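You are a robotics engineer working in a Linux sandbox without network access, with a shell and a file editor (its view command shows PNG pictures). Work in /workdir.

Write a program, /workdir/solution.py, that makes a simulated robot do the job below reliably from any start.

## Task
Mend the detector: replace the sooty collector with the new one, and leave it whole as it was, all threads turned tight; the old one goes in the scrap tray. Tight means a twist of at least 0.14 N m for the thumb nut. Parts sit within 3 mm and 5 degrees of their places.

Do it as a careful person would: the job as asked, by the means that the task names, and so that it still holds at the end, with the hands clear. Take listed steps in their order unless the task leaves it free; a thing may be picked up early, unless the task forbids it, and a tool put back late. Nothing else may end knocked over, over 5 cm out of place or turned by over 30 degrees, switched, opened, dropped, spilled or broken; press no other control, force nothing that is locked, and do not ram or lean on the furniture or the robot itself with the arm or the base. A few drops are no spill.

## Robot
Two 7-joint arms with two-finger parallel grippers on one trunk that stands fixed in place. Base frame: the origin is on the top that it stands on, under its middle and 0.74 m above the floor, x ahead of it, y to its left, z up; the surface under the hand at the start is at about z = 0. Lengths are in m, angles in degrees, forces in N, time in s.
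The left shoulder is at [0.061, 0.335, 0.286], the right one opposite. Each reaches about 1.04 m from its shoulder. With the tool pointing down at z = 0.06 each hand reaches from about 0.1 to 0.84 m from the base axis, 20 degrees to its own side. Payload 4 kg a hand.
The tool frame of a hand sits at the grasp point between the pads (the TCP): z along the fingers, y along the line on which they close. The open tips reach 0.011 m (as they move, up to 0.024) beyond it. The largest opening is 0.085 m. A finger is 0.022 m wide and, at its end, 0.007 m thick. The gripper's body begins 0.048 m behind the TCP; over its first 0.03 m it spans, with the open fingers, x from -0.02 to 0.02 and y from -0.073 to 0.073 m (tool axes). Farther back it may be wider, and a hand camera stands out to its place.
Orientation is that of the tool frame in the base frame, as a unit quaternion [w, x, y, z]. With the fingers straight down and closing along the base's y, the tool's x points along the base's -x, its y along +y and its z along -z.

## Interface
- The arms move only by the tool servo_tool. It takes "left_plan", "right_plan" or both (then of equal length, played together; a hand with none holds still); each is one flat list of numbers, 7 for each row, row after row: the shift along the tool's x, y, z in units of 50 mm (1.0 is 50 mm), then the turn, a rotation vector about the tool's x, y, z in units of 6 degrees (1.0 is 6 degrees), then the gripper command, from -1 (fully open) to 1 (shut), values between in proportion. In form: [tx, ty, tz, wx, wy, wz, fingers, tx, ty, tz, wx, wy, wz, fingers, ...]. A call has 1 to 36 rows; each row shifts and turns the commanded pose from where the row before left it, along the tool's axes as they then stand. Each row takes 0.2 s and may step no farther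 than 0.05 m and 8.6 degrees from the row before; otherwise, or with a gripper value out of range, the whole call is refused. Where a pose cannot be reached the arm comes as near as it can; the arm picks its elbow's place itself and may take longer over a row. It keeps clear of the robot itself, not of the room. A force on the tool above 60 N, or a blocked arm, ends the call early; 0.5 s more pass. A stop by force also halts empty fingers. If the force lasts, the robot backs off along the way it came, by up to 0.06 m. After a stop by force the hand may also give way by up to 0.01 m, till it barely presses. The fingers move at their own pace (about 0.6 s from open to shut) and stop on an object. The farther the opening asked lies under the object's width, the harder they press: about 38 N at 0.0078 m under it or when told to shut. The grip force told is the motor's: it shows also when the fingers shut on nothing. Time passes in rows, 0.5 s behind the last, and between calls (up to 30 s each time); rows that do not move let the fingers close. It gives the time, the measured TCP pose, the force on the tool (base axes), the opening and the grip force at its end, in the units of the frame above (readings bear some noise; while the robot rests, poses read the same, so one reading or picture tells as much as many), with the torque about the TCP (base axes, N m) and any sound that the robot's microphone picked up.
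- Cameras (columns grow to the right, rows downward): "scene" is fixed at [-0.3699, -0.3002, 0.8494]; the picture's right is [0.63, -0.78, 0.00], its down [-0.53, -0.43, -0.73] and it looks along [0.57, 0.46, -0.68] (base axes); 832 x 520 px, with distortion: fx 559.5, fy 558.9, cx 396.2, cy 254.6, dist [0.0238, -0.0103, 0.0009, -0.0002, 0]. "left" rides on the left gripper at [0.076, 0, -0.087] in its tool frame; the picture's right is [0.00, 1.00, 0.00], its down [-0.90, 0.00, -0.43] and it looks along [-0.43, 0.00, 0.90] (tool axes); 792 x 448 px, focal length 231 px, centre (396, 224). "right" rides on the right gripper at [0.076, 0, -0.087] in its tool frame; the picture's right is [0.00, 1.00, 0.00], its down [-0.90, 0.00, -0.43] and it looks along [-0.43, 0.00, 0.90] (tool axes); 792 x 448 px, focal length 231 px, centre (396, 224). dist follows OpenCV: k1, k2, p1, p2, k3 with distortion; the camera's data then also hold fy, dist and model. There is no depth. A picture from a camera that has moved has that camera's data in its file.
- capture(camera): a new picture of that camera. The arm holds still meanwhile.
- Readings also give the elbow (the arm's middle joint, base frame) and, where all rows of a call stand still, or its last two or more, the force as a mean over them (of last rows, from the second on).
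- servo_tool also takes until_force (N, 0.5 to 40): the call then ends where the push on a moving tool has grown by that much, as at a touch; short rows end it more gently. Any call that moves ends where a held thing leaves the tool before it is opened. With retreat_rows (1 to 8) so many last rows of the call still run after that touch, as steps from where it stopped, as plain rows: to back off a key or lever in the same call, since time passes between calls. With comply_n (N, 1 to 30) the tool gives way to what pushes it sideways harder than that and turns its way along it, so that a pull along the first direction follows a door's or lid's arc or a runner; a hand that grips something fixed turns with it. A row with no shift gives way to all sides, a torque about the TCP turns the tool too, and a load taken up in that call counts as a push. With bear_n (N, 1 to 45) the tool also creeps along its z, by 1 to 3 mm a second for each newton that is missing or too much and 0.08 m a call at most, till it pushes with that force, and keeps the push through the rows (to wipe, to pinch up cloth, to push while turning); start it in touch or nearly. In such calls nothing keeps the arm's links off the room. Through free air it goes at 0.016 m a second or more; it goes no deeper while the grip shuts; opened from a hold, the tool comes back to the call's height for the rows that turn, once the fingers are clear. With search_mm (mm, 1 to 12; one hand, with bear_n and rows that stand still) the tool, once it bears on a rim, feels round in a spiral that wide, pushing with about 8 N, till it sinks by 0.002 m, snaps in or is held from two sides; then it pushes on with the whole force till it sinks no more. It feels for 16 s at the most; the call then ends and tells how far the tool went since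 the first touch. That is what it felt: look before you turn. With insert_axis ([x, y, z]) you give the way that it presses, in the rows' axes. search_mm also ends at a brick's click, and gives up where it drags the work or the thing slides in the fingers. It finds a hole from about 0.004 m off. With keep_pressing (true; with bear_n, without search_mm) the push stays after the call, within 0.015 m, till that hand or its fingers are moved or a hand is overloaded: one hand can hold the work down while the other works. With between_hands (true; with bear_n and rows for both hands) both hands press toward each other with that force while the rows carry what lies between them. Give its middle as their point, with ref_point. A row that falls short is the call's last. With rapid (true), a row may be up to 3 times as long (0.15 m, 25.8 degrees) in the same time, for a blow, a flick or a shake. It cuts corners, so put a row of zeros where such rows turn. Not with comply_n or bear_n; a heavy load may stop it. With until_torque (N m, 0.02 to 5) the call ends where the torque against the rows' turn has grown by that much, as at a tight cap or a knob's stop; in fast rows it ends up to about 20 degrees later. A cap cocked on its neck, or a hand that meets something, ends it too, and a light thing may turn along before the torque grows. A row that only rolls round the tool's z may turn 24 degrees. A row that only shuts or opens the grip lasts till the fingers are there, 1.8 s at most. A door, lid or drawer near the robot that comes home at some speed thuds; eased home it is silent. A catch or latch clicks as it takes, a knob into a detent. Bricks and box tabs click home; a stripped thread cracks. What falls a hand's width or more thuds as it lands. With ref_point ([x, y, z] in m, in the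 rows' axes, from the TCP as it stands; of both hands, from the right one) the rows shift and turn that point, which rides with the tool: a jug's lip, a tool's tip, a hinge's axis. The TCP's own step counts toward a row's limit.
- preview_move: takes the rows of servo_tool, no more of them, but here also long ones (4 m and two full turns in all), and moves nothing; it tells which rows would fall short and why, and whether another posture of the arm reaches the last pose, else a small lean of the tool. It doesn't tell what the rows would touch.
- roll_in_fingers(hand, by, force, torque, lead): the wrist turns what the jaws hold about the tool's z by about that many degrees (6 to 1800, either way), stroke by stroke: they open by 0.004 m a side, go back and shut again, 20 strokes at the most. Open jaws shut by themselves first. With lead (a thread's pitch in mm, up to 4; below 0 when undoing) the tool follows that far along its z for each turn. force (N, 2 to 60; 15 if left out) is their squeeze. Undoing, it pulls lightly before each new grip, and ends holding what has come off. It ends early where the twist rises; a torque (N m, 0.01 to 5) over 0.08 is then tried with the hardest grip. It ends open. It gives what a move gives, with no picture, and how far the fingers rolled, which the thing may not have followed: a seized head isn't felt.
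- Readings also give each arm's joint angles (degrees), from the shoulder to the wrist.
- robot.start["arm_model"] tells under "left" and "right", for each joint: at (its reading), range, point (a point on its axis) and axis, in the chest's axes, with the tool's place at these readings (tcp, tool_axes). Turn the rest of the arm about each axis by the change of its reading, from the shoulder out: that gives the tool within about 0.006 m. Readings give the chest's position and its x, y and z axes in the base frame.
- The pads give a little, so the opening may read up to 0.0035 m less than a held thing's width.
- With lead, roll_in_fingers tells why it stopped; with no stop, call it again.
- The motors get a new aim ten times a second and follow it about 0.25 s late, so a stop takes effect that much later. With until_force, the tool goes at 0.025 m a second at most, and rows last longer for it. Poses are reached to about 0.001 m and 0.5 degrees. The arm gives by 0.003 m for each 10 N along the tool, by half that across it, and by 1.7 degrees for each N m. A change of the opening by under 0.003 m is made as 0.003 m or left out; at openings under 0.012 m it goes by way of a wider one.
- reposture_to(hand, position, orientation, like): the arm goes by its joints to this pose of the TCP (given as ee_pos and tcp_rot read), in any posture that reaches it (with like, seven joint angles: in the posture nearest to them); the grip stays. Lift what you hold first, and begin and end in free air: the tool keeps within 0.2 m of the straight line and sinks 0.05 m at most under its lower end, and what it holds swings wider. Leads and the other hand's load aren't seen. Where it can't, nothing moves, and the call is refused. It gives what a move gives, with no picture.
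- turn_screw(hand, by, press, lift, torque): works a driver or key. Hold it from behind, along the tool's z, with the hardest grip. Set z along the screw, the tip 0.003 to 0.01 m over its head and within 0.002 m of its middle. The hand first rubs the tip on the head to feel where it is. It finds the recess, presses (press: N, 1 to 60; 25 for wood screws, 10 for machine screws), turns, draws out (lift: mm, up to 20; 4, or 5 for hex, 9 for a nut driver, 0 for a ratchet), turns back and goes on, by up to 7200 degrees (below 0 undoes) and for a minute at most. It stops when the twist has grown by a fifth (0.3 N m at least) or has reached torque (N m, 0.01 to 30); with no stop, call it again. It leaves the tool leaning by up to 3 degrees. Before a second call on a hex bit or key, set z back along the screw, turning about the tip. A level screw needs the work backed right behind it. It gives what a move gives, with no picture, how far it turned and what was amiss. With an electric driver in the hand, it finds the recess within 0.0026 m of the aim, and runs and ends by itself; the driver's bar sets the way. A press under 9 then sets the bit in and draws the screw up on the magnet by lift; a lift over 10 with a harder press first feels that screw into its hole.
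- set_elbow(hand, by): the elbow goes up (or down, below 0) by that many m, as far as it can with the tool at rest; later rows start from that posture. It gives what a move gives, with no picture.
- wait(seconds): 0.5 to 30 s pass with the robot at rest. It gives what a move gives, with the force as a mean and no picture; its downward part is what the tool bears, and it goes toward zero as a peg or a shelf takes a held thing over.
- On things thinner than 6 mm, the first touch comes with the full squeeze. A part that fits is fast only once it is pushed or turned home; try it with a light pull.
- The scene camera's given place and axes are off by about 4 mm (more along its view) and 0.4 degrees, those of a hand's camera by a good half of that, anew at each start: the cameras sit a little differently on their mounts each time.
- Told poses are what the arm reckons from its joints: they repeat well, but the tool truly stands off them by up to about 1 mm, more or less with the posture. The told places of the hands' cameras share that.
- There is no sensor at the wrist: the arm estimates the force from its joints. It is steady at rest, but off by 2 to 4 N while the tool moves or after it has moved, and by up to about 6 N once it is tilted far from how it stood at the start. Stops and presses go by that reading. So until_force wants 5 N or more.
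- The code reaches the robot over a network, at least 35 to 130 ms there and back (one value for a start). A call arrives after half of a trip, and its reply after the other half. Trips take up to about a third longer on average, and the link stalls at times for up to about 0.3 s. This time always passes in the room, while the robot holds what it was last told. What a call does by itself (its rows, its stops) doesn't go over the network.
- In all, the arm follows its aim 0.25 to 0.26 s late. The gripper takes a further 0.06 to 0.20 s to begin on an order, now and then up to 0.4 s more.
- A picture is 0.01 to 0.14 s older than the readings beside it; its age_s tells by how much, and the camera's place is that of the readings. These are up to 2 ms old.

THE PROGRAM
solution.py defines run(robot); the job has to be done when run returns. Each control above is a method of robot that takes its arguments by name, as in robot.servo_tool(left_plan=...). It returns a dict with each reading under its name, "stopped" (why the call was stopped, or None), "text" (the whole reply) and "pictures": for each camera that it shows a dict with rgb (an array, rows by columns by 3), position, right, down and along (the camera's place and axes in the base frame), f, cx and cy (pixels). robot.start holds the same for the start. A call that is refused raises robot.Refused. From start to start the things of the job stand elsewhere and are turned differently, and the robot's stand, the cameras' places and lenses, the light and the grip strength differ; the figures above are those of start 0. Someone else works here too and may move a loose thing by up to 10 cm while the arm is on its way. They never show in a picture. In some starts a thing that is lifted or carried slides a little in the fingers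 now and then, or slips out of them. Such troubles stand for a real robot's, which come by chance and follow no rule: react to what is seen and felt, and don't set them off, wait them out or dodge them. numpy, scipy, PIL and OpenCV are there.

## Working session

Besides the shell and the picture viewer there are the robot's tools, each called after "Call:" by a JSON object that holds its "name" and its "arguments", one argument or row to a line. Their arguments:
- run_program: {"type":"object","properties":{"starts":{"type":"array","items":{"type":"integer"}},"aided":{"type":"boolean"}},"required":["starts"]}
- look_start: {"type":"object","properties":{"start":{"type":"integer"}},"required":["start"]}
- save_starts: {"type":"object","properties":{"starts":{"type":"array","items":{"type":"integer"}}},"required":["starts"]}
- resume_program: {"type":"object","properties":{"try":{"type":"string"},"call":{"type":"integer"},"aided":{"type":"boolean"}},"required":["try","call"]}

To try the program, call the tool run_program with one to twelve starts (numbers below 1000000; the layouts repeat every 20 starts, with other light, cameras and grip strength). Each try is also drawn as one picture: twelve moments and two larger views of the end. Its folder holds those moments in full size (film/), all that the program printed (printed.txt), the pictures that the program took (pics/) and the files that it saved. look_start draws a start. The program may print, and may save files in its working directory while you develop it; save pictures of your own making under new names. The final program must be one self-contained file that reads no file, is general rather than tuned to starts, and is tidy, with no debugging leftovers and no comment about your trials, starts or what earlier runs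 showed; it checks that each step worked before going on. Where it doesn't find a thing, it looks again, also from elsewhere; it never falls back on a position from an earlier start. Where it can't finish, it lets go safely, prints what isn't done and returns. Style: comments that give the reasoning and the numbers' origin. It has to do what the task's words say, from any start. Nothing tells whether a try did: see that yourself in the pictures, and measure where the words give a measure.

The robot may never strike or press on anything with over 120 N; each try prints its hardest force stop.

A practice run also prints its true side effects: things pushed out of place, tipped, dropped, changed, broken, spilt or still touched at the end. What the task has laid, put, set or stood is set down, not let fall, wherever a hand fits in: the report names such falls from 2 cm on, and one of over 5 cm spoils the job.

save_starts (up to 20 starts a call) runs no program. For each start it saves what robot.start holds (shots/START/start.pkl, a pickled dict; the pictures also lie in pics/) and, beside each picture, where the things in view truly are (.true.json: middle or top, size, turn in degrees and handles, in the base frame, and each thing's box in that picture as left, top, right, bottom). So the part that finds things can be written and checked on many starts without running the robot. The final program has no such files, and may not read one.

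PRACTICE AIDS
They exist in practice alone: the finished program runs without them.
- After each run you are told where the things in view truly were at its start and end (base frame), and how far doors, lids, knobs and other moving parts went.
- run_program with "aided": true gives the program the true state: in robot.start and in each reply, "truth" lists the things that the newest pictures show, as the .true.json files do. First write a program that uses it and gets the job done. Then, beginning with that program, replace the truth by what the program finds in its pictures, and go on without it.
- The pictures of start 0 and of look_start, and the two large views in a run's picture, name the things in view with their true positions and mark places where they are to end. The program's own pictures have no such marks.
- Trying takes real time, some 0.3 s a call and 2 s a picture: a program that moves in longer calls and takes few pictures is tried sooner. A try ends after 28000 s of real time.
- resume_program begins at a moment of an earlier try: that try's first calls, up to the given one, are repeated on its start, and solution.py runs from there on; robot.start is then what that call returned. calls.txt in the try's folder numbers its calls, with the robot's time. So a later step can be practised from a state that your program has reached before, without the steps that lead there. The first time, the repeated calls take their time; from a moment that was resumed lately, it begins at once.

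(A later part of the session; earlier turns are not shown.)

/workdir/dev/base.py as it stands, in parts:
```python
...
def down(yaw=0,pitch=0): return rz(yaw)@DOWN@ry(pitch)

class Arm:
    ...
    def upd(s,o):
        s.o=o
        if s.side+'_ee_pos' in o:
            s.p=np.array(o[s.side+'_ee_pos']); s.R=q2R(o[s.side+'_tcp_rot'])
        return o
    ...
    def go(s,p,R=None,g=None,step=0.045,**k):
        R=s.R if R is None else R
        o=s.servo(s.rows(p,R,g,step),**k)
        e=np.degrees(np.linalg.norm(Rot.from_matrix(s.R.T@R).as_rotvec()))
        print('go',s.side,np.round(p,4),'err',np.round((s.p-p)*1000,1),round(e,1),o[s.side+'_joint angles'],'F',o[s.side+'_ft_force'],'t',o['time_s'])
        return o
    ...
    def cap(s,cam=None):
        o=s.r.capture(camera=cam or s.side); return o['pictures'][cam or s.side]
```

View /tmp/a.png

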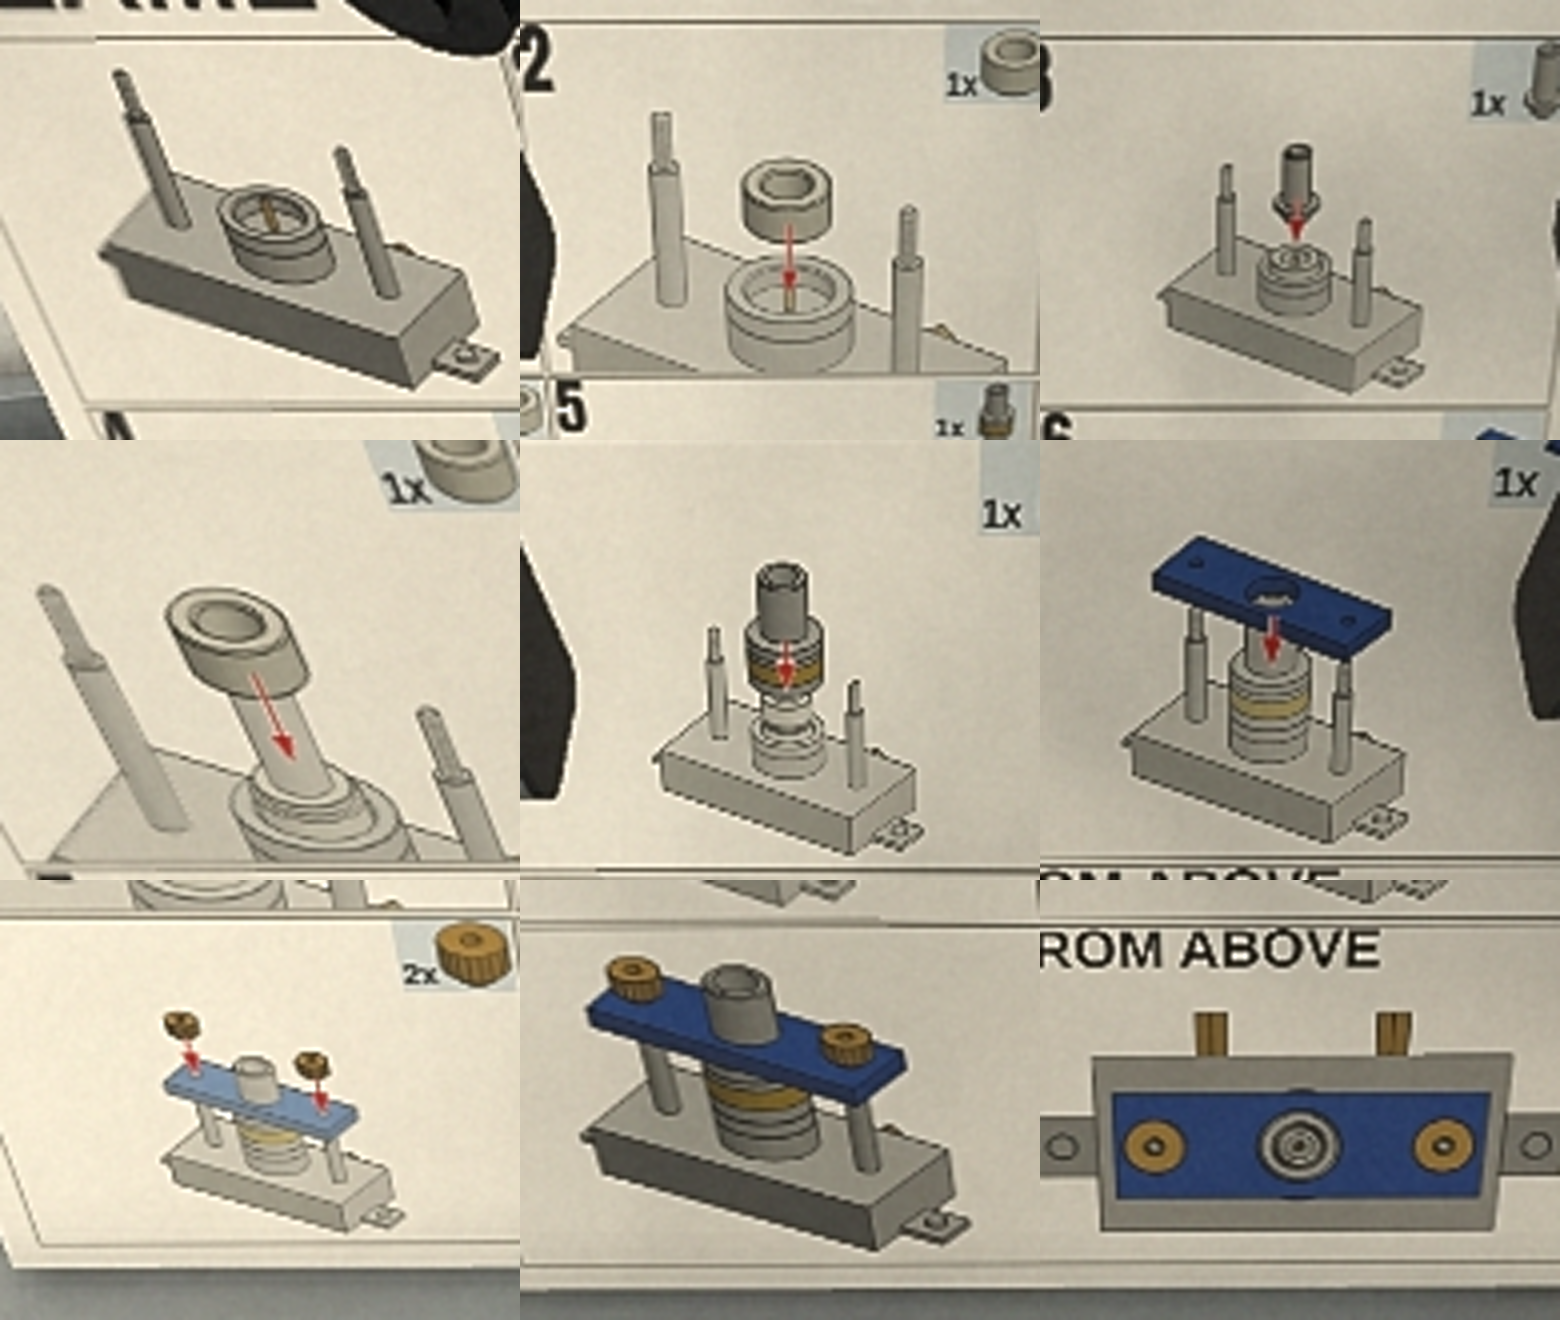

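```bash
cd /workdir; cat > dev/e2.py <<'EOF'
def run(robot):
    T={o['name']:o for o in robot.start['truth']}
    c=np.array(T['clamp plate']['centre'])
    far='right' if c[1]>0 else 'left'; near='left' if c[1]>0 else 'right'
    sg=np.sign(c[1])
    for side in (far,near):
        A=Arm(robot,side)
        for nm,dy in (('nutnear',-0.05*sg),('mid',0),('nutfar',0.05*sg)):
            for yaw in range(-180,180,45):
                p=np.array([c[0],c[1]+dy,0.1]); R=down(yaw)
                rows=[]
                p0,R0=A.p,A.R
                for (pp,RR) in (([0.3,c[1]+dy,0.3],R),([c[0],c[1]+dy,0.22],R),(p,R)):
                    rows+=A.rows(pp,RR,n=1); A.p,A.R=np.array(pp),RR
                A.p,A.R=p0,R0
                try: o=robot.preview_move(**{side+'_plan':[float(x) for r in rows for x in r]}); t=o['text']
                except robot.Refused as e: t='REF '+str(e)
                print(side,nm,yaw,t.replace('\n',' | '))
EOF
cat dev/base.py dev/e2.py > solution.py
```

```text
(no output)
```

Call:
{"name": "run_program", "arguments": {
  "starts": [1,0],
  "aided": true
}}

```text
start 1: the program ran to its end; ended at 3 s after 48 calls; force stops 0; side effects: none; picture: runs/004_start1/film.png
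truly, at the start (base frame, m): new collector middle [0.115, 0.117, 0.022], turned -140.0 degrees; detector chimney middle [0.038, 0.135, 0.083], turned -90.0 degrees; clamp plate middle [0.038, 0.135, 0.085], turned -90.0 degrees; thumb nut middle [0.038, 0.185, 0.097], turned -90.0 degrees; thumb nut middle [0.038, 0.085, 0.097], turned -90.0 degrees; leaflet middle [0.309, 0.256, 0.133], turned -93.0 degrees
truly, at the end (base frame, m): new collector middle [0.115, 0.117, 0.022], turned -140.0 degrees; detector chimney middle [0.038, 0.135, 0.083], turned -90.0 degrees; clamp plate middle [0.038, 0.135, 0.085], turned -90.0 degrees; thumb nut middle [0.038, 0.185, 0.097], turned -90.0 degrees; thumb nut middle [0.038, 0.085, 0.097], turned -90.0 degrees; leaflet middle [0.309, 0.256, 0.133], turned -93.0 degrees
 27.0 degrees; no clear posture reaches the last pose from here; it does with the tool turned by [0.0, -15.0, 0.0] degrees about the base axes)
left mid 135 left hand would fall short: row 1, 2, 3 (row 1: the arm would meet the other arm; short by 0.215 m and 65.0 degrees; no clear posture reaches the last pose from here; it does with the tool turned by [11.0, -11.0, 0.0] degrees about the base axes)
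left nutfar -180 left hand would fall short: row 3 (row 3: joint 4 at its end (1 is at the shoulder); short by 0.061 m and 0.0 degrees; no clear posture reaches the last pose from here; it does with the tool turned by [15.0, 0.0, 0.0] degrees about the base axes)
left nutfar -135 left hand would fall short: row 3 (row 3: the arm would meet the robot's body; short by 0.066 m and 0.0 degrees; no clear posture reaches the last pose from here; it does with the tool turned by [11.0, 11.0, 0.0] degrees about the base axes)
left nutfar -90 left hand would fall short: row 2, 3 (row 2: the arm would meet the robot's body; short by 0.01 m and 0.0 degrees; no clear posture reaches the last pose from here; it does with the tool turned by [11.0, 11.0, 0.0] degrees about the base axes)
left nutfar -45 left hand would fall short: row 3 (row 3: joint 4, 7 at its end (1 is at the shoulder); short by 0.061 m and 0.0 degrees; no clear posture reaches the last pose from here; it does with the tool turned by [11.0, 11.0, 0.0] degrees about the base axes)
left nutfar 0 left hand would fall short: row 3 (row 3: joint 4 at its end (1 is at the shoulder); short by 0.064 m and 0.0 degrees; no clear posture reaches the last pose from here; it does with the tool turned by [11.0, 11.0, 0.0] degrees about the base axes)
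left nutfar 45 left hand would fall short: row 2, 3 (row 2: the arm would meet the robot's body; short by 0.147 m and 0.0 degrees; no clear posture reaches the last pose from here; it does with the tool turned by [11.0, 11.0, 0.0] degrees about the base axes)
left nutfar 90 left hand would fall short: row 1, 2, 3 (row 1: the arm would meet the other arm; short by 0.104 m and 23.0 degrees; no clear posture reaches the last pose from here; it does with the tool turned by [11.0, 11.0, 0.0] degrees about the base axes)
left nutfar 135 left hand would fall short: row 1, 2, 3 (row 1: the arm would meet the other arm; short by 0.184 m and 63.0 degrees; no clear posture reaches the last pose from here; it does with the tool turned by [11.0, -11.0, 0.0] degrees about the base axes)

start 0: the program ran to its end; ended at 7 s after 48 calls; force stops 0; side effects: none; picture: runs/004_start0/film.png
truly, at the start (base frame, m): new collector middle [0.115, 0.047, 0.022], turned -99.0 degrees; detector chimney middle [0.138, 0.135, 0.083], turned -90.0 degrees; clamp plate middle [0.138, 0.135, 0.085], turned -90.0 degrees; thumb nut middle [0.138, 0.185, 0.097], turned -90.0 degrees; thumb nut middle [0.138, 0.085, 0.097], turned -90.0 degrees; scrap tray top [0.118, -0.165, 0.004], turned -90.0 degrees; leaflet middle [0.392, 0.1, 0.133], turned -102.0 degrees; scrap tray middle [0.118, -0.165, 0.013], turned -90.0 degrees
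truly, at the end (base frame, m): new collector middle [0.115, 0.047, 0.022], turned -99.0 degrees; detector chimney middle [0.138, 0.135, 0.083], turned -90.0 degrees; clamp plate middle [0.138, 0.135, 0.085], turned -90.0 degrees; thumb nut middle [0.138, 0.185, 0.097], turned -90.0 degrees; thumb nut middle [0.138, 0.085, 0.097], turned -90.0 degrees; scrap tray top [0.118, -0.165, 0.004], turned -90.0 degrees; leaflet middle [0.392, 0.1, 0.133], turned -102.0 degrees; scrap tray middle [0.118, -0.165, 0.013], turned -90.0 degrees
last pose)
left mid 90 left hand would fall short: row 1, 2, 3 (row 1: joint 6, 7 at its end (1 is at the shoulder); short by 0.129 m and 33.0 degrees; another posture of the arm reaches the last pose)
left mid 135 left hand would fall short: row 1, 2, 3 (row 1: joint 6, 7 at its end (1 is at the shoulder); short by 0.191 m and 72.0 degrees; another posture of the arm reaches the last pose)
left nutfar -180 left hand would fall short: row 1, 2, 3 (row 1: the arm would meet the other arm; short by 0.201 m and 115.0 degrees; no clear posture reaches the last pose from here; it does with the tool turned by [15.0, 0.0, 0.0] degrees about the base axes)
left nutfar -135 left hand would fall short: row 3 (row 3: joint 4 at its end (1 is at the shoulder); short by 0.048 m and 0.0 degrees; no clear posture reaches the last pose from here; it does with the tool turned by [11.0, 11.0, 0.0] degrees about the base axes)
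left nutfar -90 left hand would fall short: row 3 (row 3: joint 4 at its end (1 is at the shoulder); short by 0.048 m and 0.0 degrees; no clear posture reaches the last pose from here; it does with the tool turned by [0.0, 15.0, 0.0] degrees about the base axes)
left nutfar -45 left hand would fall short: row 3 (row 3: joint 4, 7 at its end (1 is at the shoulder); short by 0.041 m and 0.0 degrees; no clear posture reaches the last pose from here; it does with the tool turned by [0.0, 15.0, 0.0] degrees about the base axes)
left nutfar 0 left hand would fall short: row 3 (row 3: the arm would meet the robot's body; short by 0.098 m and 0.0 degrees; no clear posture reaches the last pose from here; it does with the tool turned by [0.0, 15.0, 0.0] degrees about the base axes)
left nutfar 45 left hand would fall short: row 2, 3 (row 2: the arm would meet the robot's body; short by 0.045 m and 0.0 degrees; no clear posture reaches the last pose from here; it does with the tool turned by [0.0, 15.0, 0.0] degrees about the base axes)
left nutfar 90 left hand would fall short: row 1, 2, 3 (row 1: joint 6, 7 at its end (1 is at the shoulder); short by 0.094 m and 27.0 degrees; no clear posture reaches the last pose from here; it does with the tool turned by [0.0, 15.0, 0.0] degrees about the base axes)
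left nutfar 135 left hand would fall short: row 1, 2, 3 (row 1: the arm would meet the other arm; short by 0.163 m and 69.0 degrees; no clear posture reaches the last pose from here; it does with the tool turned by [11.0, -11.0, 0.0] degrees about the base axes)
```

```bash
cd /workdir; for r in 004_start1 004_start0; do echo $r; grep ^right runs/$r/printed.txt | sed -e 's/right hand would fall short//; s/(1 is at the shoulder)//; s/degrees about the base axes//' | cut -c1-230; done
```

```text
004_start1
right nutnear -180 every row is in reach
right nutnear -135 every row is in reach
right nutnear -90 every row is in reach
right nutnear -45 every row is in reach
right nutnear 0 every row is in reach
right nutnear 45 : row 3 (row 3: the arm would meet the robot's body; short by 0.06 m and 0.0 degrees; no clear posture reaches the last pose from here; it does with the tool turned by [-11.0, -11.0, 0.0] )
right nutnear 90 every row is in reach
right nutnear 135 : row 1, 2 (row 1: joint 6, 7 at its end ; short by 0.021 m and 28.0 degrees; another posture of the arm reaches the last pose)
right mid -180 every row is in reach
right mid -135 every row is in reach
right mid -90 every row is in reach
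right mid -45 every row is in reach
right mid 0 every row is in reach
right mid 45 every row is in reach
right mid 90 every row is in reach
right mid 135 : row 1, 2 (row 1: joint 6, 7 at its end ; short by 0.034 m and 32.0 degrees; another posture of the arm reaches the last pose)
right nutfar -180 every row is in reach
right nutfar -135 : row 3 (row 3: the arm would meet the other arm; short by 0.07 m and 0.0 degrees; another posture of the arm reaches the last pose)
right nutfar -90 : row 2, 3 (row 2: the arm would meet the other arm; short by 0.06 m and 0.0 degrees; no clear posture reaches the last pose from here; it does with the tool turned by [11.0, 11.0, 0.0] )
right nutfar -45 every row is in reach
right nutfar 0 every row is in reach
right nutfar 45 every row is in reach
right nutfar 90 every row is in reach
right nutfar 135 : row 1, 2 (row 1: joint 6, 7 at its end ; short by 0.05 m and 36.0 degrees; another posture of the arm reaches the last pose)
004_start0
right nutnear -180 every row is in reach
right nutnear -135 every row is in reach
right nutnear -90 every row is in reach
right nutnear -45 every row is in reach
right nutnear 0 every row is in reach
right nutnear 45 every row is in reach
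right nutnear 90 every row is in reach
right nutnear 135 : row 1, 2 (row 1: joint 6, 7 at its end ; short by 0.017 m and 28.0 degrees; another posture of the arm reaches the last pose)
right mid -180 every row is in reach
right mid -135 every row is in reach
right mid -90 every row is in reach
right mid -45 every row is in reach
right mid 0 every row is in reach
right mid 45 every row is in reach
right mid 90 every row is in reach
right mid 135 : row 1, 2 (row 1: joint 6, 7 at its end ; short by 0.029 m and 32.0 degrees; another posture of the arm reaches the last pose)
right nutfar -180 every row is in reach
right nutfar -135 every row is in reach
right nutfar -90 every row is in reach
right nutfar -45 every row is in reach
right nutfar 0 every row is in reach
right nutfar 45 every row is in reach
right nutfar 90 every row is in reach
right nutfar 135 : row 1, 2, 3 (row 1: joint 6, 7 at its end ; short by 0.044 m and 37.0 degrees; another posture of the arm reaches the last pose)
```

```bash
cd /workdir; cat >> dev/base.py <<'EOF'

def show(o,side,tag=''):
    skip=('left','right','chest','time')
    extra=[l for l in o['text'].split('\n') if not l.startswith(skip)]
    print(tag,'t',o.get('time_s'),'p',o.get(side+'_ee_pos'),'q',o.get(side+'_tcp_rot'),'F',o.get(side+'_ft_force'),'M',o.get(side+'_moment'),'w',o.get(side+'_opening'),'gf',o.get(side+'_grip_force'),'stop',o['stopped'],extra)
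def truth(o,names=None):
    for t in o.get('truth',[]):
        if t['name'] in ('leaflet','scrap tray'): continue
        if names and not any(n in t['name'] for n in names): continue
        print('   T',t['name'],t.get('centre'),t.get('size'),t.get('yaw'),t.get('tilt'),t.get('foot_top_z'))
def gcmd(w): return float(np.clip(1-2*w/0.085,-1,1))
EOF
cat > dev/e3.py <<'EOF'
def run(robot):
    A=Arm(robot,'right')
    c=np.array([0.138,0.135,0])
    A.go([0.25,0.0,0.30],down(0)); A.cap()
    A.go([0.214,0.135,0.16],down(0)); A.cap()
    A.go([0.138,0.135,0.16],down(0)); A.cap()
    A.go([0.138,0.135,0.16],down(-90)); A.cap()
    A.go([0.138,0.135,0.16],down(-175)); A.cap()
    A.go([0.138,0.135,0.25],down(-175,-30)); A.cap()
    A.go([0.2,0.0,0.25],down(-175,-30)); A.cap()
    A.go([0.138,0.185,0.16],down(-45),g=gcmd(0.04)); A.cap()
    A.go([0.138,0.185,0.116],down(-45),step=0.02); A.cap()
    o=A.upd(robot.roll_in_fingers(hand='right',by=-360,lead=-1.0,torque=0.5,force=30)); show(o,'right'); truth(o,['nut']); print(o['text'])
    A.cap()
EOF
cat dev/base.py dev/e3.py > solution.py
```

```text
(no output)
```

Call:
{"name": "run_program", "arguments": {
  "starts": [0],
  "aided": true
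}}

```text
start 0: the program ran to its end; ended at 60 s after 20 calls; force stops 0; side effects: none; picture: runs/005_start0/film.png
truly, at the start (base frame, m): new collector middle [0.115, 0.047, 0.022], turned -99.0 degrees; detector chimney middle [0.138, 0.135, 0.083], turned -90.0 degrees; clamp plate middle [0.138, 0.135, 0.085], turned -90.0 degrees; thumb nut middle [0.138, 0.185, 0.097], turned -90.0 degrees; thumb nut middle [0.138, 0.085, 0.097], turned -90.0 degrees; scrap tray top [0.118, -0.165, 0.004], turned -90.0 degrees; leaflet middle [0.392, 0.1, 0.133], turned -102.0 degrees; scrap tray middle [0.118, -0.165, 0.013], turned -90.0 degrees
truly, at the end (base frame, m): new collector middle [0.115, 0.047, 0.022], turned -99.0 degrees; detector chimney middle [0.138, 0.135, 0.083], turned -90.0 degrees; clamp plate middle [0.138, 0.135, 0.085], turned -90.0 degrees; thumb nut middle [0.138, 0.185, 0.098], turned -90.0 degrees; thumb nut middle [0.138, 0.085, 0.097], turned -90.0 degrees; scrap tray top [0.118, -0.165, 0.004], turned -90.0 degrees; leaflet middle [0.392, 0.1, 0.133], turned -102.0 degrees; scrap tray middle [0.118, -0.165, 0.013], turned -90.0 degrees
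go right [0.25 0.   0.3 ] err [ 0.1 -0.1 -0.6] 0.2 [55.8, 11.0, -5.0, 95.7, 1.1, 73.2, 119.0] F [1.8, 0.4, 0.8] t 1.4
go right [0.214 0.135 0.16 ] err [-0.8  0.4 -0.7] 0.1 [68.0, 32.9, -5.7, 90.3, 3.7, 57.1, 105.2] F [-0.8, 0.4, 2.0] t 3.3
go right [0.138 0.135 0.16 ] err [ 0.7 -0.9  0.7] 0.3 [76.8, 30.5, -5.4, 94.2, 3.5, 55.4, 96.5] F [1.3, 0.8, -0.7] t 4.5
go right [0.138 0.135 0.16 ] err [-0.2  0.9 -0.1] 0.4 [91.9, 30.9, 17.8, 94.6, -11.4, 56.2, 20.1] F [0.1, 1.1, -0.3] t 7.7
go right [0.138 0.135 0.16 ] err [ 0.5 -0.3 -0.4] 0.2 [105.4, 33.9, 39.1, 95.6, -24.3, 59.0, -53.5] F [0.4, -0.7, 1.2] t 10.7
go right [0.138 0.135 0.25 ] err [-0.8  0.4  0.1] 0.4 [81.8, 36.4, 31.0, 77.5, -39.2, 93.1, -41.9] F [1.0, -0.2, 2.0] t 12.4
go right [0.2  0.   0.25] err [ 0.3 -0.7 -0.5] 0.3 [72.9, 27.0, 35.1, 94.8, -30.7, 90.6, -24.7] F [1.7, 1.8, -0.1] t 14.2
go right [0.138 0.185 0.16 ] err [0.1 0.3 0.2] 0.5 [84.0, 36.4, 5.0, 83.2, -3.7, 61.0, 56.8] F [-0.9, 2.0, 1.4] t 18.5
go right [0.138 0.185 0.116] err [-0.3  0.  -0.2] 0.1 [84.9, 39.4, 6.0, 86.9, -4.7, 54.0, 57.5] F [2.2, 0.0, -1.1] t 19.9
 t 59.3 p [0.1386, 0.1845, 0.1161] q [0.001, 0.382, 0.924, 0.001] F [-0.3, 0.3, -0.4] M [0.04, -0.04, 0.07] w 0.032 gf 0.1 stop None ['fingers rolled: -360.0', 'strokes: 4']
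   T thumb nut [0.138, 0.185, 0.098] [0.022, 0.022, 0.014] -90.0 0 [0.091, 0.105]
   T thumb nut [0.138, 0.085, 0.097] [0.022, 0.022, 0.014] -90.0 0 [0.09, 0.104]
time_s: 59.3
left_ee_pos: [0.4346, 0.4522, 0.3962]
left_tcp_rot: [0.0, -0.001, 1.0, 0.0]
left_ft_force: [-0.1, -0.2, 0.1]
left_mean force: [-0.03, -0.15, 0.14]
left_moment: [0.01, -0.02, -0.01]
left_opening: 0.0852
left_grip_force: 0.0
left_joint angles: [13.3, 12.1, 41.3, 78.9, -8.0, 91.9, -153.1]
left_elbow: [0.152, 0.3151, 0.696]
right_ee_pos: [0.1386, 0.1845, 0.1161]
right_tcp_rot: [0.001, 0.382, 0.924, 0.001]
right_ft_force: [-0.3, 0.3, -0.4]
right_mean force: [-0.26, 0.22, -0.4]
right_moment: [0.04, -0.04, 0.07]
right_opening: 0.032
right_grip_force: 0.1
right_joint angles: [71.8, 40.5, -15.9, 86.7, 12.8, 54.4, 43.6]
right_elbow: [0.15, -0.0728, 0.607]
chest position: [0.0001, 0.0, 0.2856]
chest axes: [[1.0, 0.0, 0.0], [0.0, 1.0, 0.0], [0.0, 0.0, 1.0]]
fingers rolled: -360.0
strokes: 4
```

```bash
cd /workdir; cat > dev/mont.py <<'EOF'
import sys,glob,cv2,numpy as np,os
# usage: mont.py run [cols] [first] [last] [crop x0,y0,x1,y1] [scale]
run=sys.argv[1]; cols=int(sys.argv[2]) if len(sys.argv)>2 else 2
fs=sorted(f for f in glob.glob(f'/workdir/runs/{run}*/pics/*.png') if 'scene' not in f and not os.path.basename(f).startswith('000'))
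if len(sys.argv)>4: fs=[f for f in fs if int(sys.argv[3])<=int(os.path.basename(f).split('_')[0])<=int(sys.argv[4])]
ims=[]
for f in fs:
    im=cv2.imread(f)
    if len(sys.argv)>5 and sys.argv[5]!='-':
        b=list(map(int,sys.argv[5].split(','))); im=im[b[1]:b[3],b[0]:b[2]]
    if len(sys.argv)>6: s=float(sys.argv[6]); im=cv2.resize(im,None,fx=s,fy=s,interpolation=cv2.INTER_CUBIC if s>1 else cv2.INTER_AREA)
    im=im.copy(); cv2.putText(im,os.path.basename(f)[:-4],(3,14),0,0.5,(0,255,255),1); ims.append(im)
while len(ims)%cols: ims.append(ims[0]*0)
cv2.imwrite('/tmp/a.png',np.vstack([np.hstack(ims[i:i+cols]) for i in range(0,len(ims),cols)]))
print(len(fs))
EOF
python3 dev/mont.py 005 2
```

```text
10
```

View /tmp/a.png

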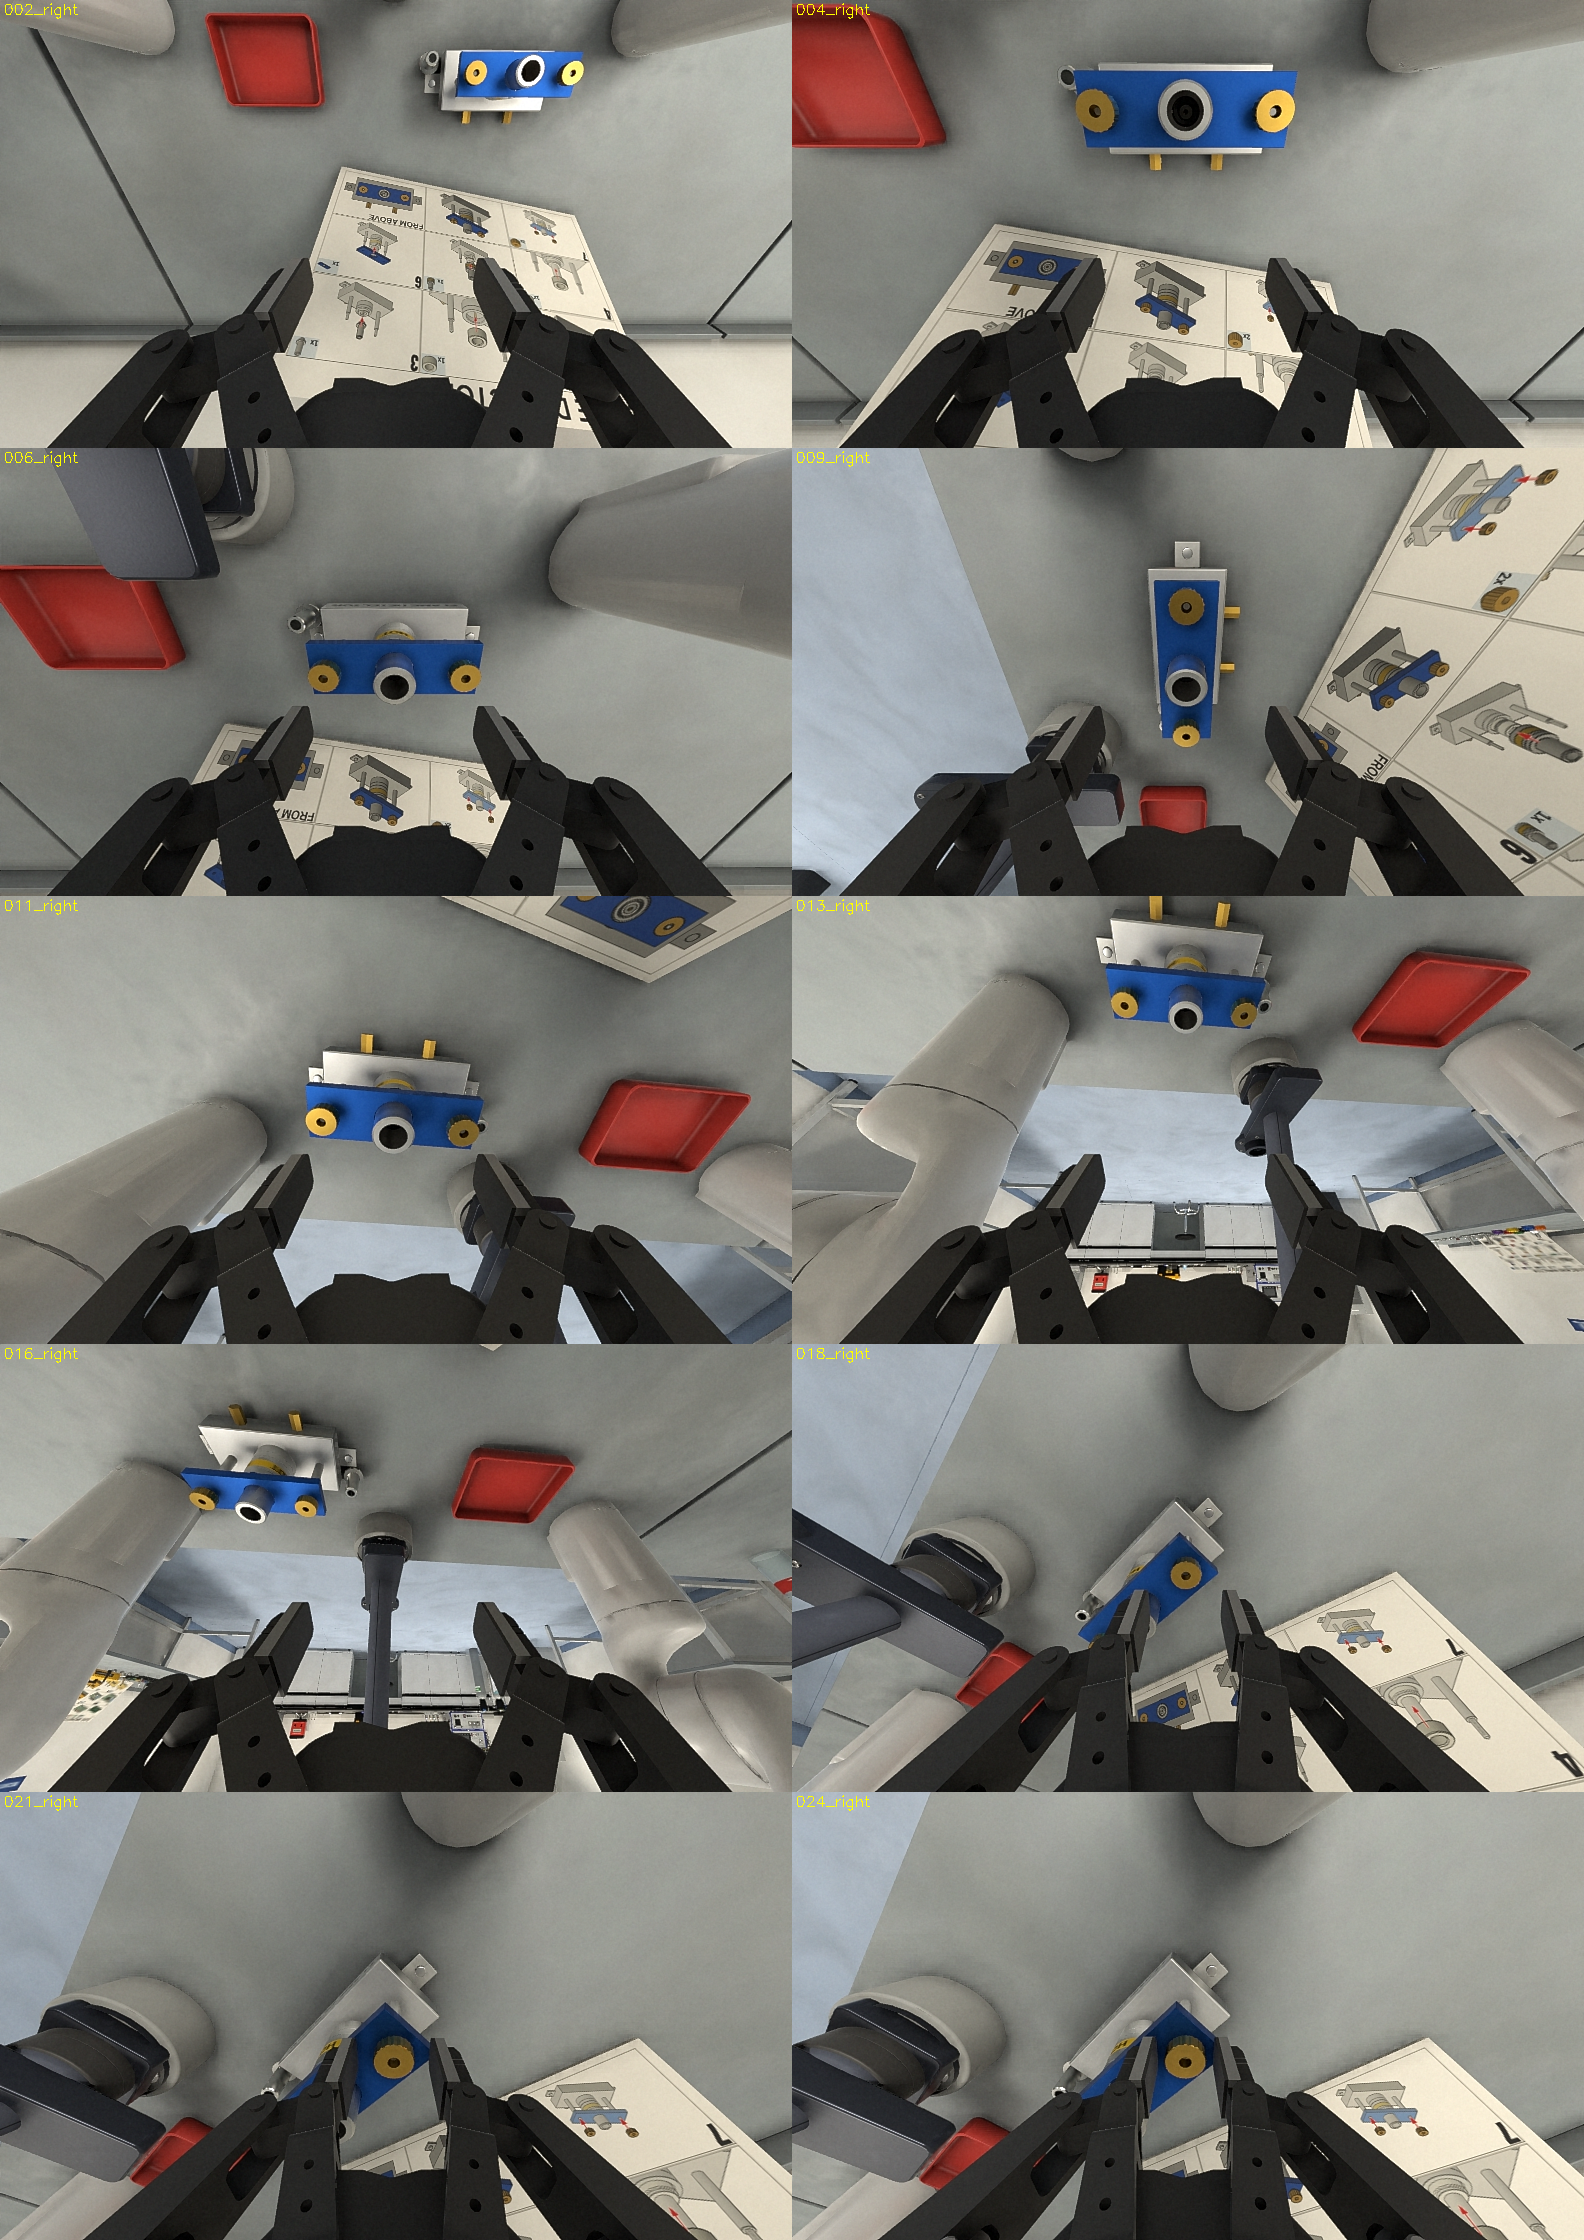

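```bash
cd /workdir; tail -4 runs/005_start0/calls.txt; cat > dev/e4.py <<'EOF'
def run(robot):
    A=Arm(robot,'right'); A.g=gcmd(0.032)
    for i in range(8):
        o=A.upd(robot.roll_in_fingers(hand='right',by=-720,lead=-1.0,torque=0.5,force=15)); show(o,'right'); truth(o,['nut'])
        if o['right_opening']<0.026: break
    print(o['text'])
    A.cap()
    A.go(A.p+[0,0,0.02],g=1); A.cap(); show(A.o,'right'); truth(A.o,['nut'])
EOF
cat dev/base.py dev/e4.py > solution.py
```

```text
17 19.9 s servo_tool
18 20.1 s capture
19 59.3 s roll_in_fingers
20 59.4 s capture
```

Call:
{"name": "resume_program", "arguments": {
  "try": "runs/005_start0",
  "call": 19,
  "aided": true
}}

```text
start 0: the program ran to its end; ended at 240 s after 6 calls; force stops 0; side effects: fid nut0 is still touched; picture: runs/006_start0/film.png
truly, at the start (base frame, m): new collector middle [0.115, 0.047, 0.022], turned -99.0 degrees; detector chimney middle [0.138, 0.135, 0.083], turned -90.0 degrees; clamp plate middle [0.138, 0.135, 0.085], turned -90.0 degrees; thumb nut middle [0.138, 0.185, 0.097], turned -90.0 degrees; thumb nut middle [0.138, 0.085, 0.097], turned -90.0 degrees; scrap tray top [0.118, -0.165, 0.004], turned -90.0 degrees; leaflet middle [0.392, 0.1, 0.133], turned -102.0 degrees; scrap tray middle [0.118, -0.165, 0.013], turned -90.0 degrees
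truly, at the end (base frame, m): new collector middle [0.115, 0.047, 0.022], turned -99.0 degrees; detector chimney middle [0.138, 0.135, 0.083], turned -90.0 degrees; clamp plate middle [0.138, 0.135, 0.085], turned -90.0 degrees; thumb nut middle [0.138, 0.184, 0.129], turned 60.0 degrees; thumb nut middle [0.138, 0.085, 0.097], turned -90.0 degrees; sooty collector middle [0.138, 0.135, 0.07], turned -90.0 degrees; scrap tray top [0.118, -0.165, 0.004], turned -90.0 degrees; leaflet middle [0.392, 0.1, 0.133], turned -102.0 degrees; scrap tray middle [0.118, -0.165, 0.013], turned -90.0 degrees
 t 129.2 p [0.138, 0.185, 0.118] q [0.002, 0.386, 0.922, 0.004] F [0.2, 1.0, 0.7] M [-0.03, -0.02, 0.05] w 0.032 gf 0.1 stop None ['fingers rolled: -720.0', 'strokes: 6']
   T thumb nut [0.138, 0.185, 0.1] [0.022, 0.022, 0.014] -90.0 0 [0.093, 0.107]
   T thumb nut [0.138, 0.085, 0.097] [0.022, 0.022, 0.014] -90.0 0 [0.09, 0.104]
 t 198.6 p [0.1378, 0.1849, 0.1202] q [0.005, 0.386, 0.922, 0.009] F [3.4, 0.5, 1.3] M [-0.05, 0.45, -0.04] w 0.032 gf 0.1 stop None ['fingers rolled: -720.0', 'strokes: 6']
   T thumb nut [0.138, 0.185, 0.102] [0.022, 0.022, 0.014] -91.0 0 [0.095, 0.109]
   T thumb nut [0.138, 0.085, 0.097] [0.022, 0.022, 0.014] -90.0 0 [0.09, 0.104]
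 t 238.9 p [0.1379, 0.1852, 0.1266] q [-0.004, 0.793, -0.609, -0.002] F [1.2, 2.1, 1.2] M [-0.25, 0.23, -0.1] w 0.0212 gf 37.8 stop it has come off its thread and is still held ['fingers rolled: -510.0', 'strokes: 4', 'stopped: it has come off its thread and is still held']
   T thumb nut [0.138, 0.185, 0.109] [0.022, 0.022, 0.014] 60.0 2 [0.101, 0.116]
   T thumb nut [0.138, 0.085, 0.097] [0.022, 0.022, 0.014] -90.0 0 [0.09, 0.104]
time_s: 238.9
left_ee_pos: [0.4346, 0.4522, 0.3962]
left_tcp_rot: [0.0, -0.001, 1.0, 0.0]
left_ft_force: [-0.1, 0.0, 0.1]
left_moment: [-0.01, 0.0, -0.04]
left_opening: 0.0852
left_grip_force: 0.0
left_joint angles: [13.3, 12.1, 41.2, 78.9, -8.0, 91.9, -153.1]
left_elbow: [0.1521, 0.315, 0.6958]
right_ee_pos: [0.1379, 0.1852, 0.1266]
right_tcp_rot: [-0.004, 0.793, -0.609, -0.002]
right_ft_force: [1.2, 2.1, 1.2]
right_moment: [-0.25, 0.23, -0.1]
right_opening: 0.0212
right_grip_force: 37.8
right_joint angles: [49.7, 54.6, -62.6, 85.3, 50.3, 70.5, 165.8]
right_elbow: [0.2869, -0.0771, 0.534]
chest position: [0.0001, 0.0, 0.2856]
chest axes: [[1.0, 0.0, 0.0], [0.0, 1.0, 0.0], [0.0, 0.0, 1.0]]
fingers rolled: -510.0
strokes: 4
stopped: it has come off its thread and is still held
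go right [0.1379 0.1852 0.1466] err [-0.1 -0.6 -0.2] 0.0 [49.4, 53.1, -63.7, 84.0, 48.9, 72.7, 166.8] F [0.0, -0.3, 1.9] t 239.9
 t 239.9 p [0.1378, 0.1846, 0.1464] q [-0.004, 0.793, -0.609, -0.002] F [0.0, -0.3, 1.9] M [0.21, 0.01, -0.15] w 0.0212 gf 37.7 stop None []
   T thumb nut [0.138, 0.184, 0.129] [0.022, 0.022, 0.014] 60.0 2 [0.121, 0.136]
   T thumb nut [0.138, 0.085, 0.097] [0.022, 0.022, 0.014] -90.0 0 [0.09, 0.104]
```

```bash
cd /workdir; cat runs/006_start0/calls.txt | tail -8; cat > dev/e5.py <<'EOF'
def run(robot):
    A=Arm(robot,'right'); A.g=1
    S=lambda t='':(show(A.o,'right',t),truth(A.o))
    def put(x,y,z,w):
        A.go([A.p[0],A.p[1],0.17]); A.go([x,y,0.17],down(0)); A.go([x,y,z+0.008],down(0))
        A.go([x,y,z-0.008],step=0.002,until_force=6); S('put')
        A.go(A.p,g=gcmd(w)); A.cap(); A.go(A.p+[0,0,0.05]); A.cap(); truth(A.o)
    A.go([0.138,0.185,0.16],down(0)); A.cap()
    put(0.22,-0.02,0.026,0.04)
    A.go([0.22,-0.02,0.17]);A.go([0.138,0.085,0.16],down(-45)); A.cap()
    A.go([0.138,0.085,0.116],down(-45),step=0.02)
    for i in range(3):
        o=A.upd(robot.roll_in_fingers(hand='right',by=-1800,lead=-1.0,torque=0.5,force=15)); S()
        if o['right_opening']<0.026: break
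    A.g=1
    A.go(A.p+[0,0,0.03]); A.go([0.138,0.085,0.17],down(0))
    put(0.22,-0.07,0.026,0.04)
    A.go([0.22,-0.07,0.17],g=-1)
    A.go([0.214,0.135,0.15],down(0)); A.cap()
    A.go([0.138,0.135,0.15],down(0)); A.cap()
    A.go([0.138,0.135,0.15],down(-90)); A.cap(); S()
EOF
cat dev/base.py dev/e5.py > solution.py
```

```text
18 20.1 s capture
19 59.3 s roll_in_fingers
20 129.2 s roll_in_fingers
21 198.6 s roll_in_fingers
22 238.9 s roll_in_fingers
23 239.1 s capture
24 239.9 s servo_tool
25 240.1 s capture
```

Call:
{"name": "resume_program", "arguments": {
  "try": "runs/006_start0",
  "call": 25,
  "aided": true
}}

```text
start 0: the program ran to its end; ended at 487 s after 34 calls; force stops 0; side effects: none; picture: runs/007_start0/film.png
truly, at the start (base frame, m): new collector middle [0.115, 0.047, 0.022], turned -99.0 degrees; detector chimney middle [0.138, 0.135, 0.083], turned -90.0 degrees; clamp plate middle [0.138, 0.135, 0.085], turned -90.0 degrees; thumb nut middle [0.138, 0.185, 0.097], turned -90.0 degrees; thumb nut middle [0.138, 0.085, 0.097], turned -90.0 degrees; scrap tray top [0.118, -0.165, 0.004], turned -90.0 degrees; leaflet middle [0.392, 0.1, 0.133], turned -102.0 degrees; scrap tray middle [0.118, -0.165, 0.013], turned -90.0 degrees
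truly, at the end (base frame, m): new collector middle [0.115, 0.047, 0.022], turned -99.0 degrees; detector chimney middle [0.138, 0.135, 0.083], turned -90.0 degrees; clamp plate middle [0.138, 0.135, 0.085], turned -90.0 degrees; thumb nut middle [0.22, -0.019, 0.007], turned -45.0 degrees; thumb nut middle [0.221, -0.069, 0.007], turned -45.0 degrees; sooty collector middle [0.138, 0.135, 0.07], turned -90.0 degrees; scrap tray top [0.118, -0.165, 0.004], turned -90.0 degrees; leaflet middle [0.392, 0.1, 0.133], turned -102.0 degrees; scrap tray middle [0.118, -0.165, 0.013], turned -90.0 degrees
long as the tool got ["stopped in row 7 (right hand): the force on the tool changed by as much as was asked; the commanded pose now lies on the row's line, as far along as the tool got"]
   T new collector [0.115, 0.047, 0.022] [0.026, 0.025, 0.044] -99.0 0 [0.0, 0.044]
   T detector chimney [0.138, 0.135, 0.083] [0.044, 0.044, 0.066] -90.0 0 [0.05, 0.116]
   T clamp plate [0.138, 0.135, 0.085] [0.128, 0.042, 0.01] -90.0 0 [0.08, 0.09]
   T thumb nut [0.22, -0.019, 0.007] [0.022, 0.022, 0.014] -45.0 0 [0.0, 0.014]
   T thumb nut [0.221, -0.07, 0.007] [0.022, 0.022, 0.014] -45.0 1 [0.0, 0.014]
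   T sooty collector [0.138, 0.135, 0.07] [0.026, 0.025, 0.044] -90.0 0 [0.048, 0.092]
go right [ 0.2202 -0.0695  0.0254] err [ 0.  -0.1 -0.1] 0.6 [35.9, 37.1, -29.8, 132.0, 50.8, 22.4, 71.1] F [2.7, 0.4, 0.4] t 477.1
go right [ 0.2202 -0.0696  0.0753] err [-1.1  0.2 -0.2] 0.0 [26.9, 31.2, -41.9, 129.8, 40.0, 32.2, 80.4] F [1.5, -0.4, 1.8] t 478.5
   T new collector [0.115, 0.047, 0.022] [0.026, 0.025, 0.044] -99.0 0 [0.0, 0.044]
   T detector chimney [0.138, 0.135, 0.083] [0.044, 0.044, 0.066] -90.0 0 [0.05, 0.116]
   T clamp plate [0.138, 0.135, 0.085] [0.128, 0.042, 0.01] -90.0 0 [0.08, 0.09]
   T thumb nut [0.22, -0.019, 0.007] [0.022, 0.022, 0.014] -45.0 0 [0.0, 0.014]
   T thumb nut [0.221, -0.069, 0.007] [0.022, 0.022, 0.014] -45.0 0 [0.0, 0.014]
go right [ 0.22 -0.07  0.17] err [ 0.1 -0.3  0.4] 0.2 [11.2, 20.1, -58.5, 122.1, 22.7, 49.1, 96.8] F [0.7, -0.7, 1.3] t 479.9
go right [0.214 0.135 0.15 ] err [ 1.5  0.7 -1.6] 0.6 [44.7, 42.3, -45.9, 89.5, 32.9, 62.8, 81.0] F [3.0, -1.2, -0.5] t 481.5
go right [0.138 0.135 0.15 ] err [-0.3 -1.  -0.4] 0.6 [52.6, 39.6, -45.9, 94.1, 32.4, 60.4, 71.4] F [0.2, 0.5, 1.8] t 482.7
go right [0.138 0.135 0.15 ] err [ 0.3 -0.4  0. ] 0.5 [65.2, 33.4, -22.9, 94.6, 14.8, 54.9, -3.0] F [2.3, 2.5, 0.7] t 486.6
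 t 486.6 p [0.1383, 0.1346, 0.15] q [-0.003, 0.705, 0.709, -0.001] F [2.3, 2.5, 0.7] M [-0.24, 0.33, 0.0] w 0.0852 gf 0.1 stop None []
   T new collector [0.115, 0.047, 0.022] [0.026, 0.025, 0.044] -99.0 0 [0.0, 0.044]
   T detector chimney [0.138, 0.135, 0.083] [0.044, 0.044, 0.066] -90.0 0 [0.05, 0.116]
   T clamp plate [0.138, 0.135, 0.085] [0.128, 0.042, 0.01] -90.0 0 [0.08, 0.09]
   T thumb nut [0.22, -0.019, 0.007] [0.022, 0.022, 0.014] -45.0 0 [0.0, 0.014]
   T thumb nut [0.221, -0.069, 0.007] [0.022, 0.022, 0.014] -45.0 0 [0.0, 0.014]
   T sooty collector [0.138, 0.135, 0.07] [0.026, 0.025, 0.044] -90.0 0 [0.048, 0.092]
```

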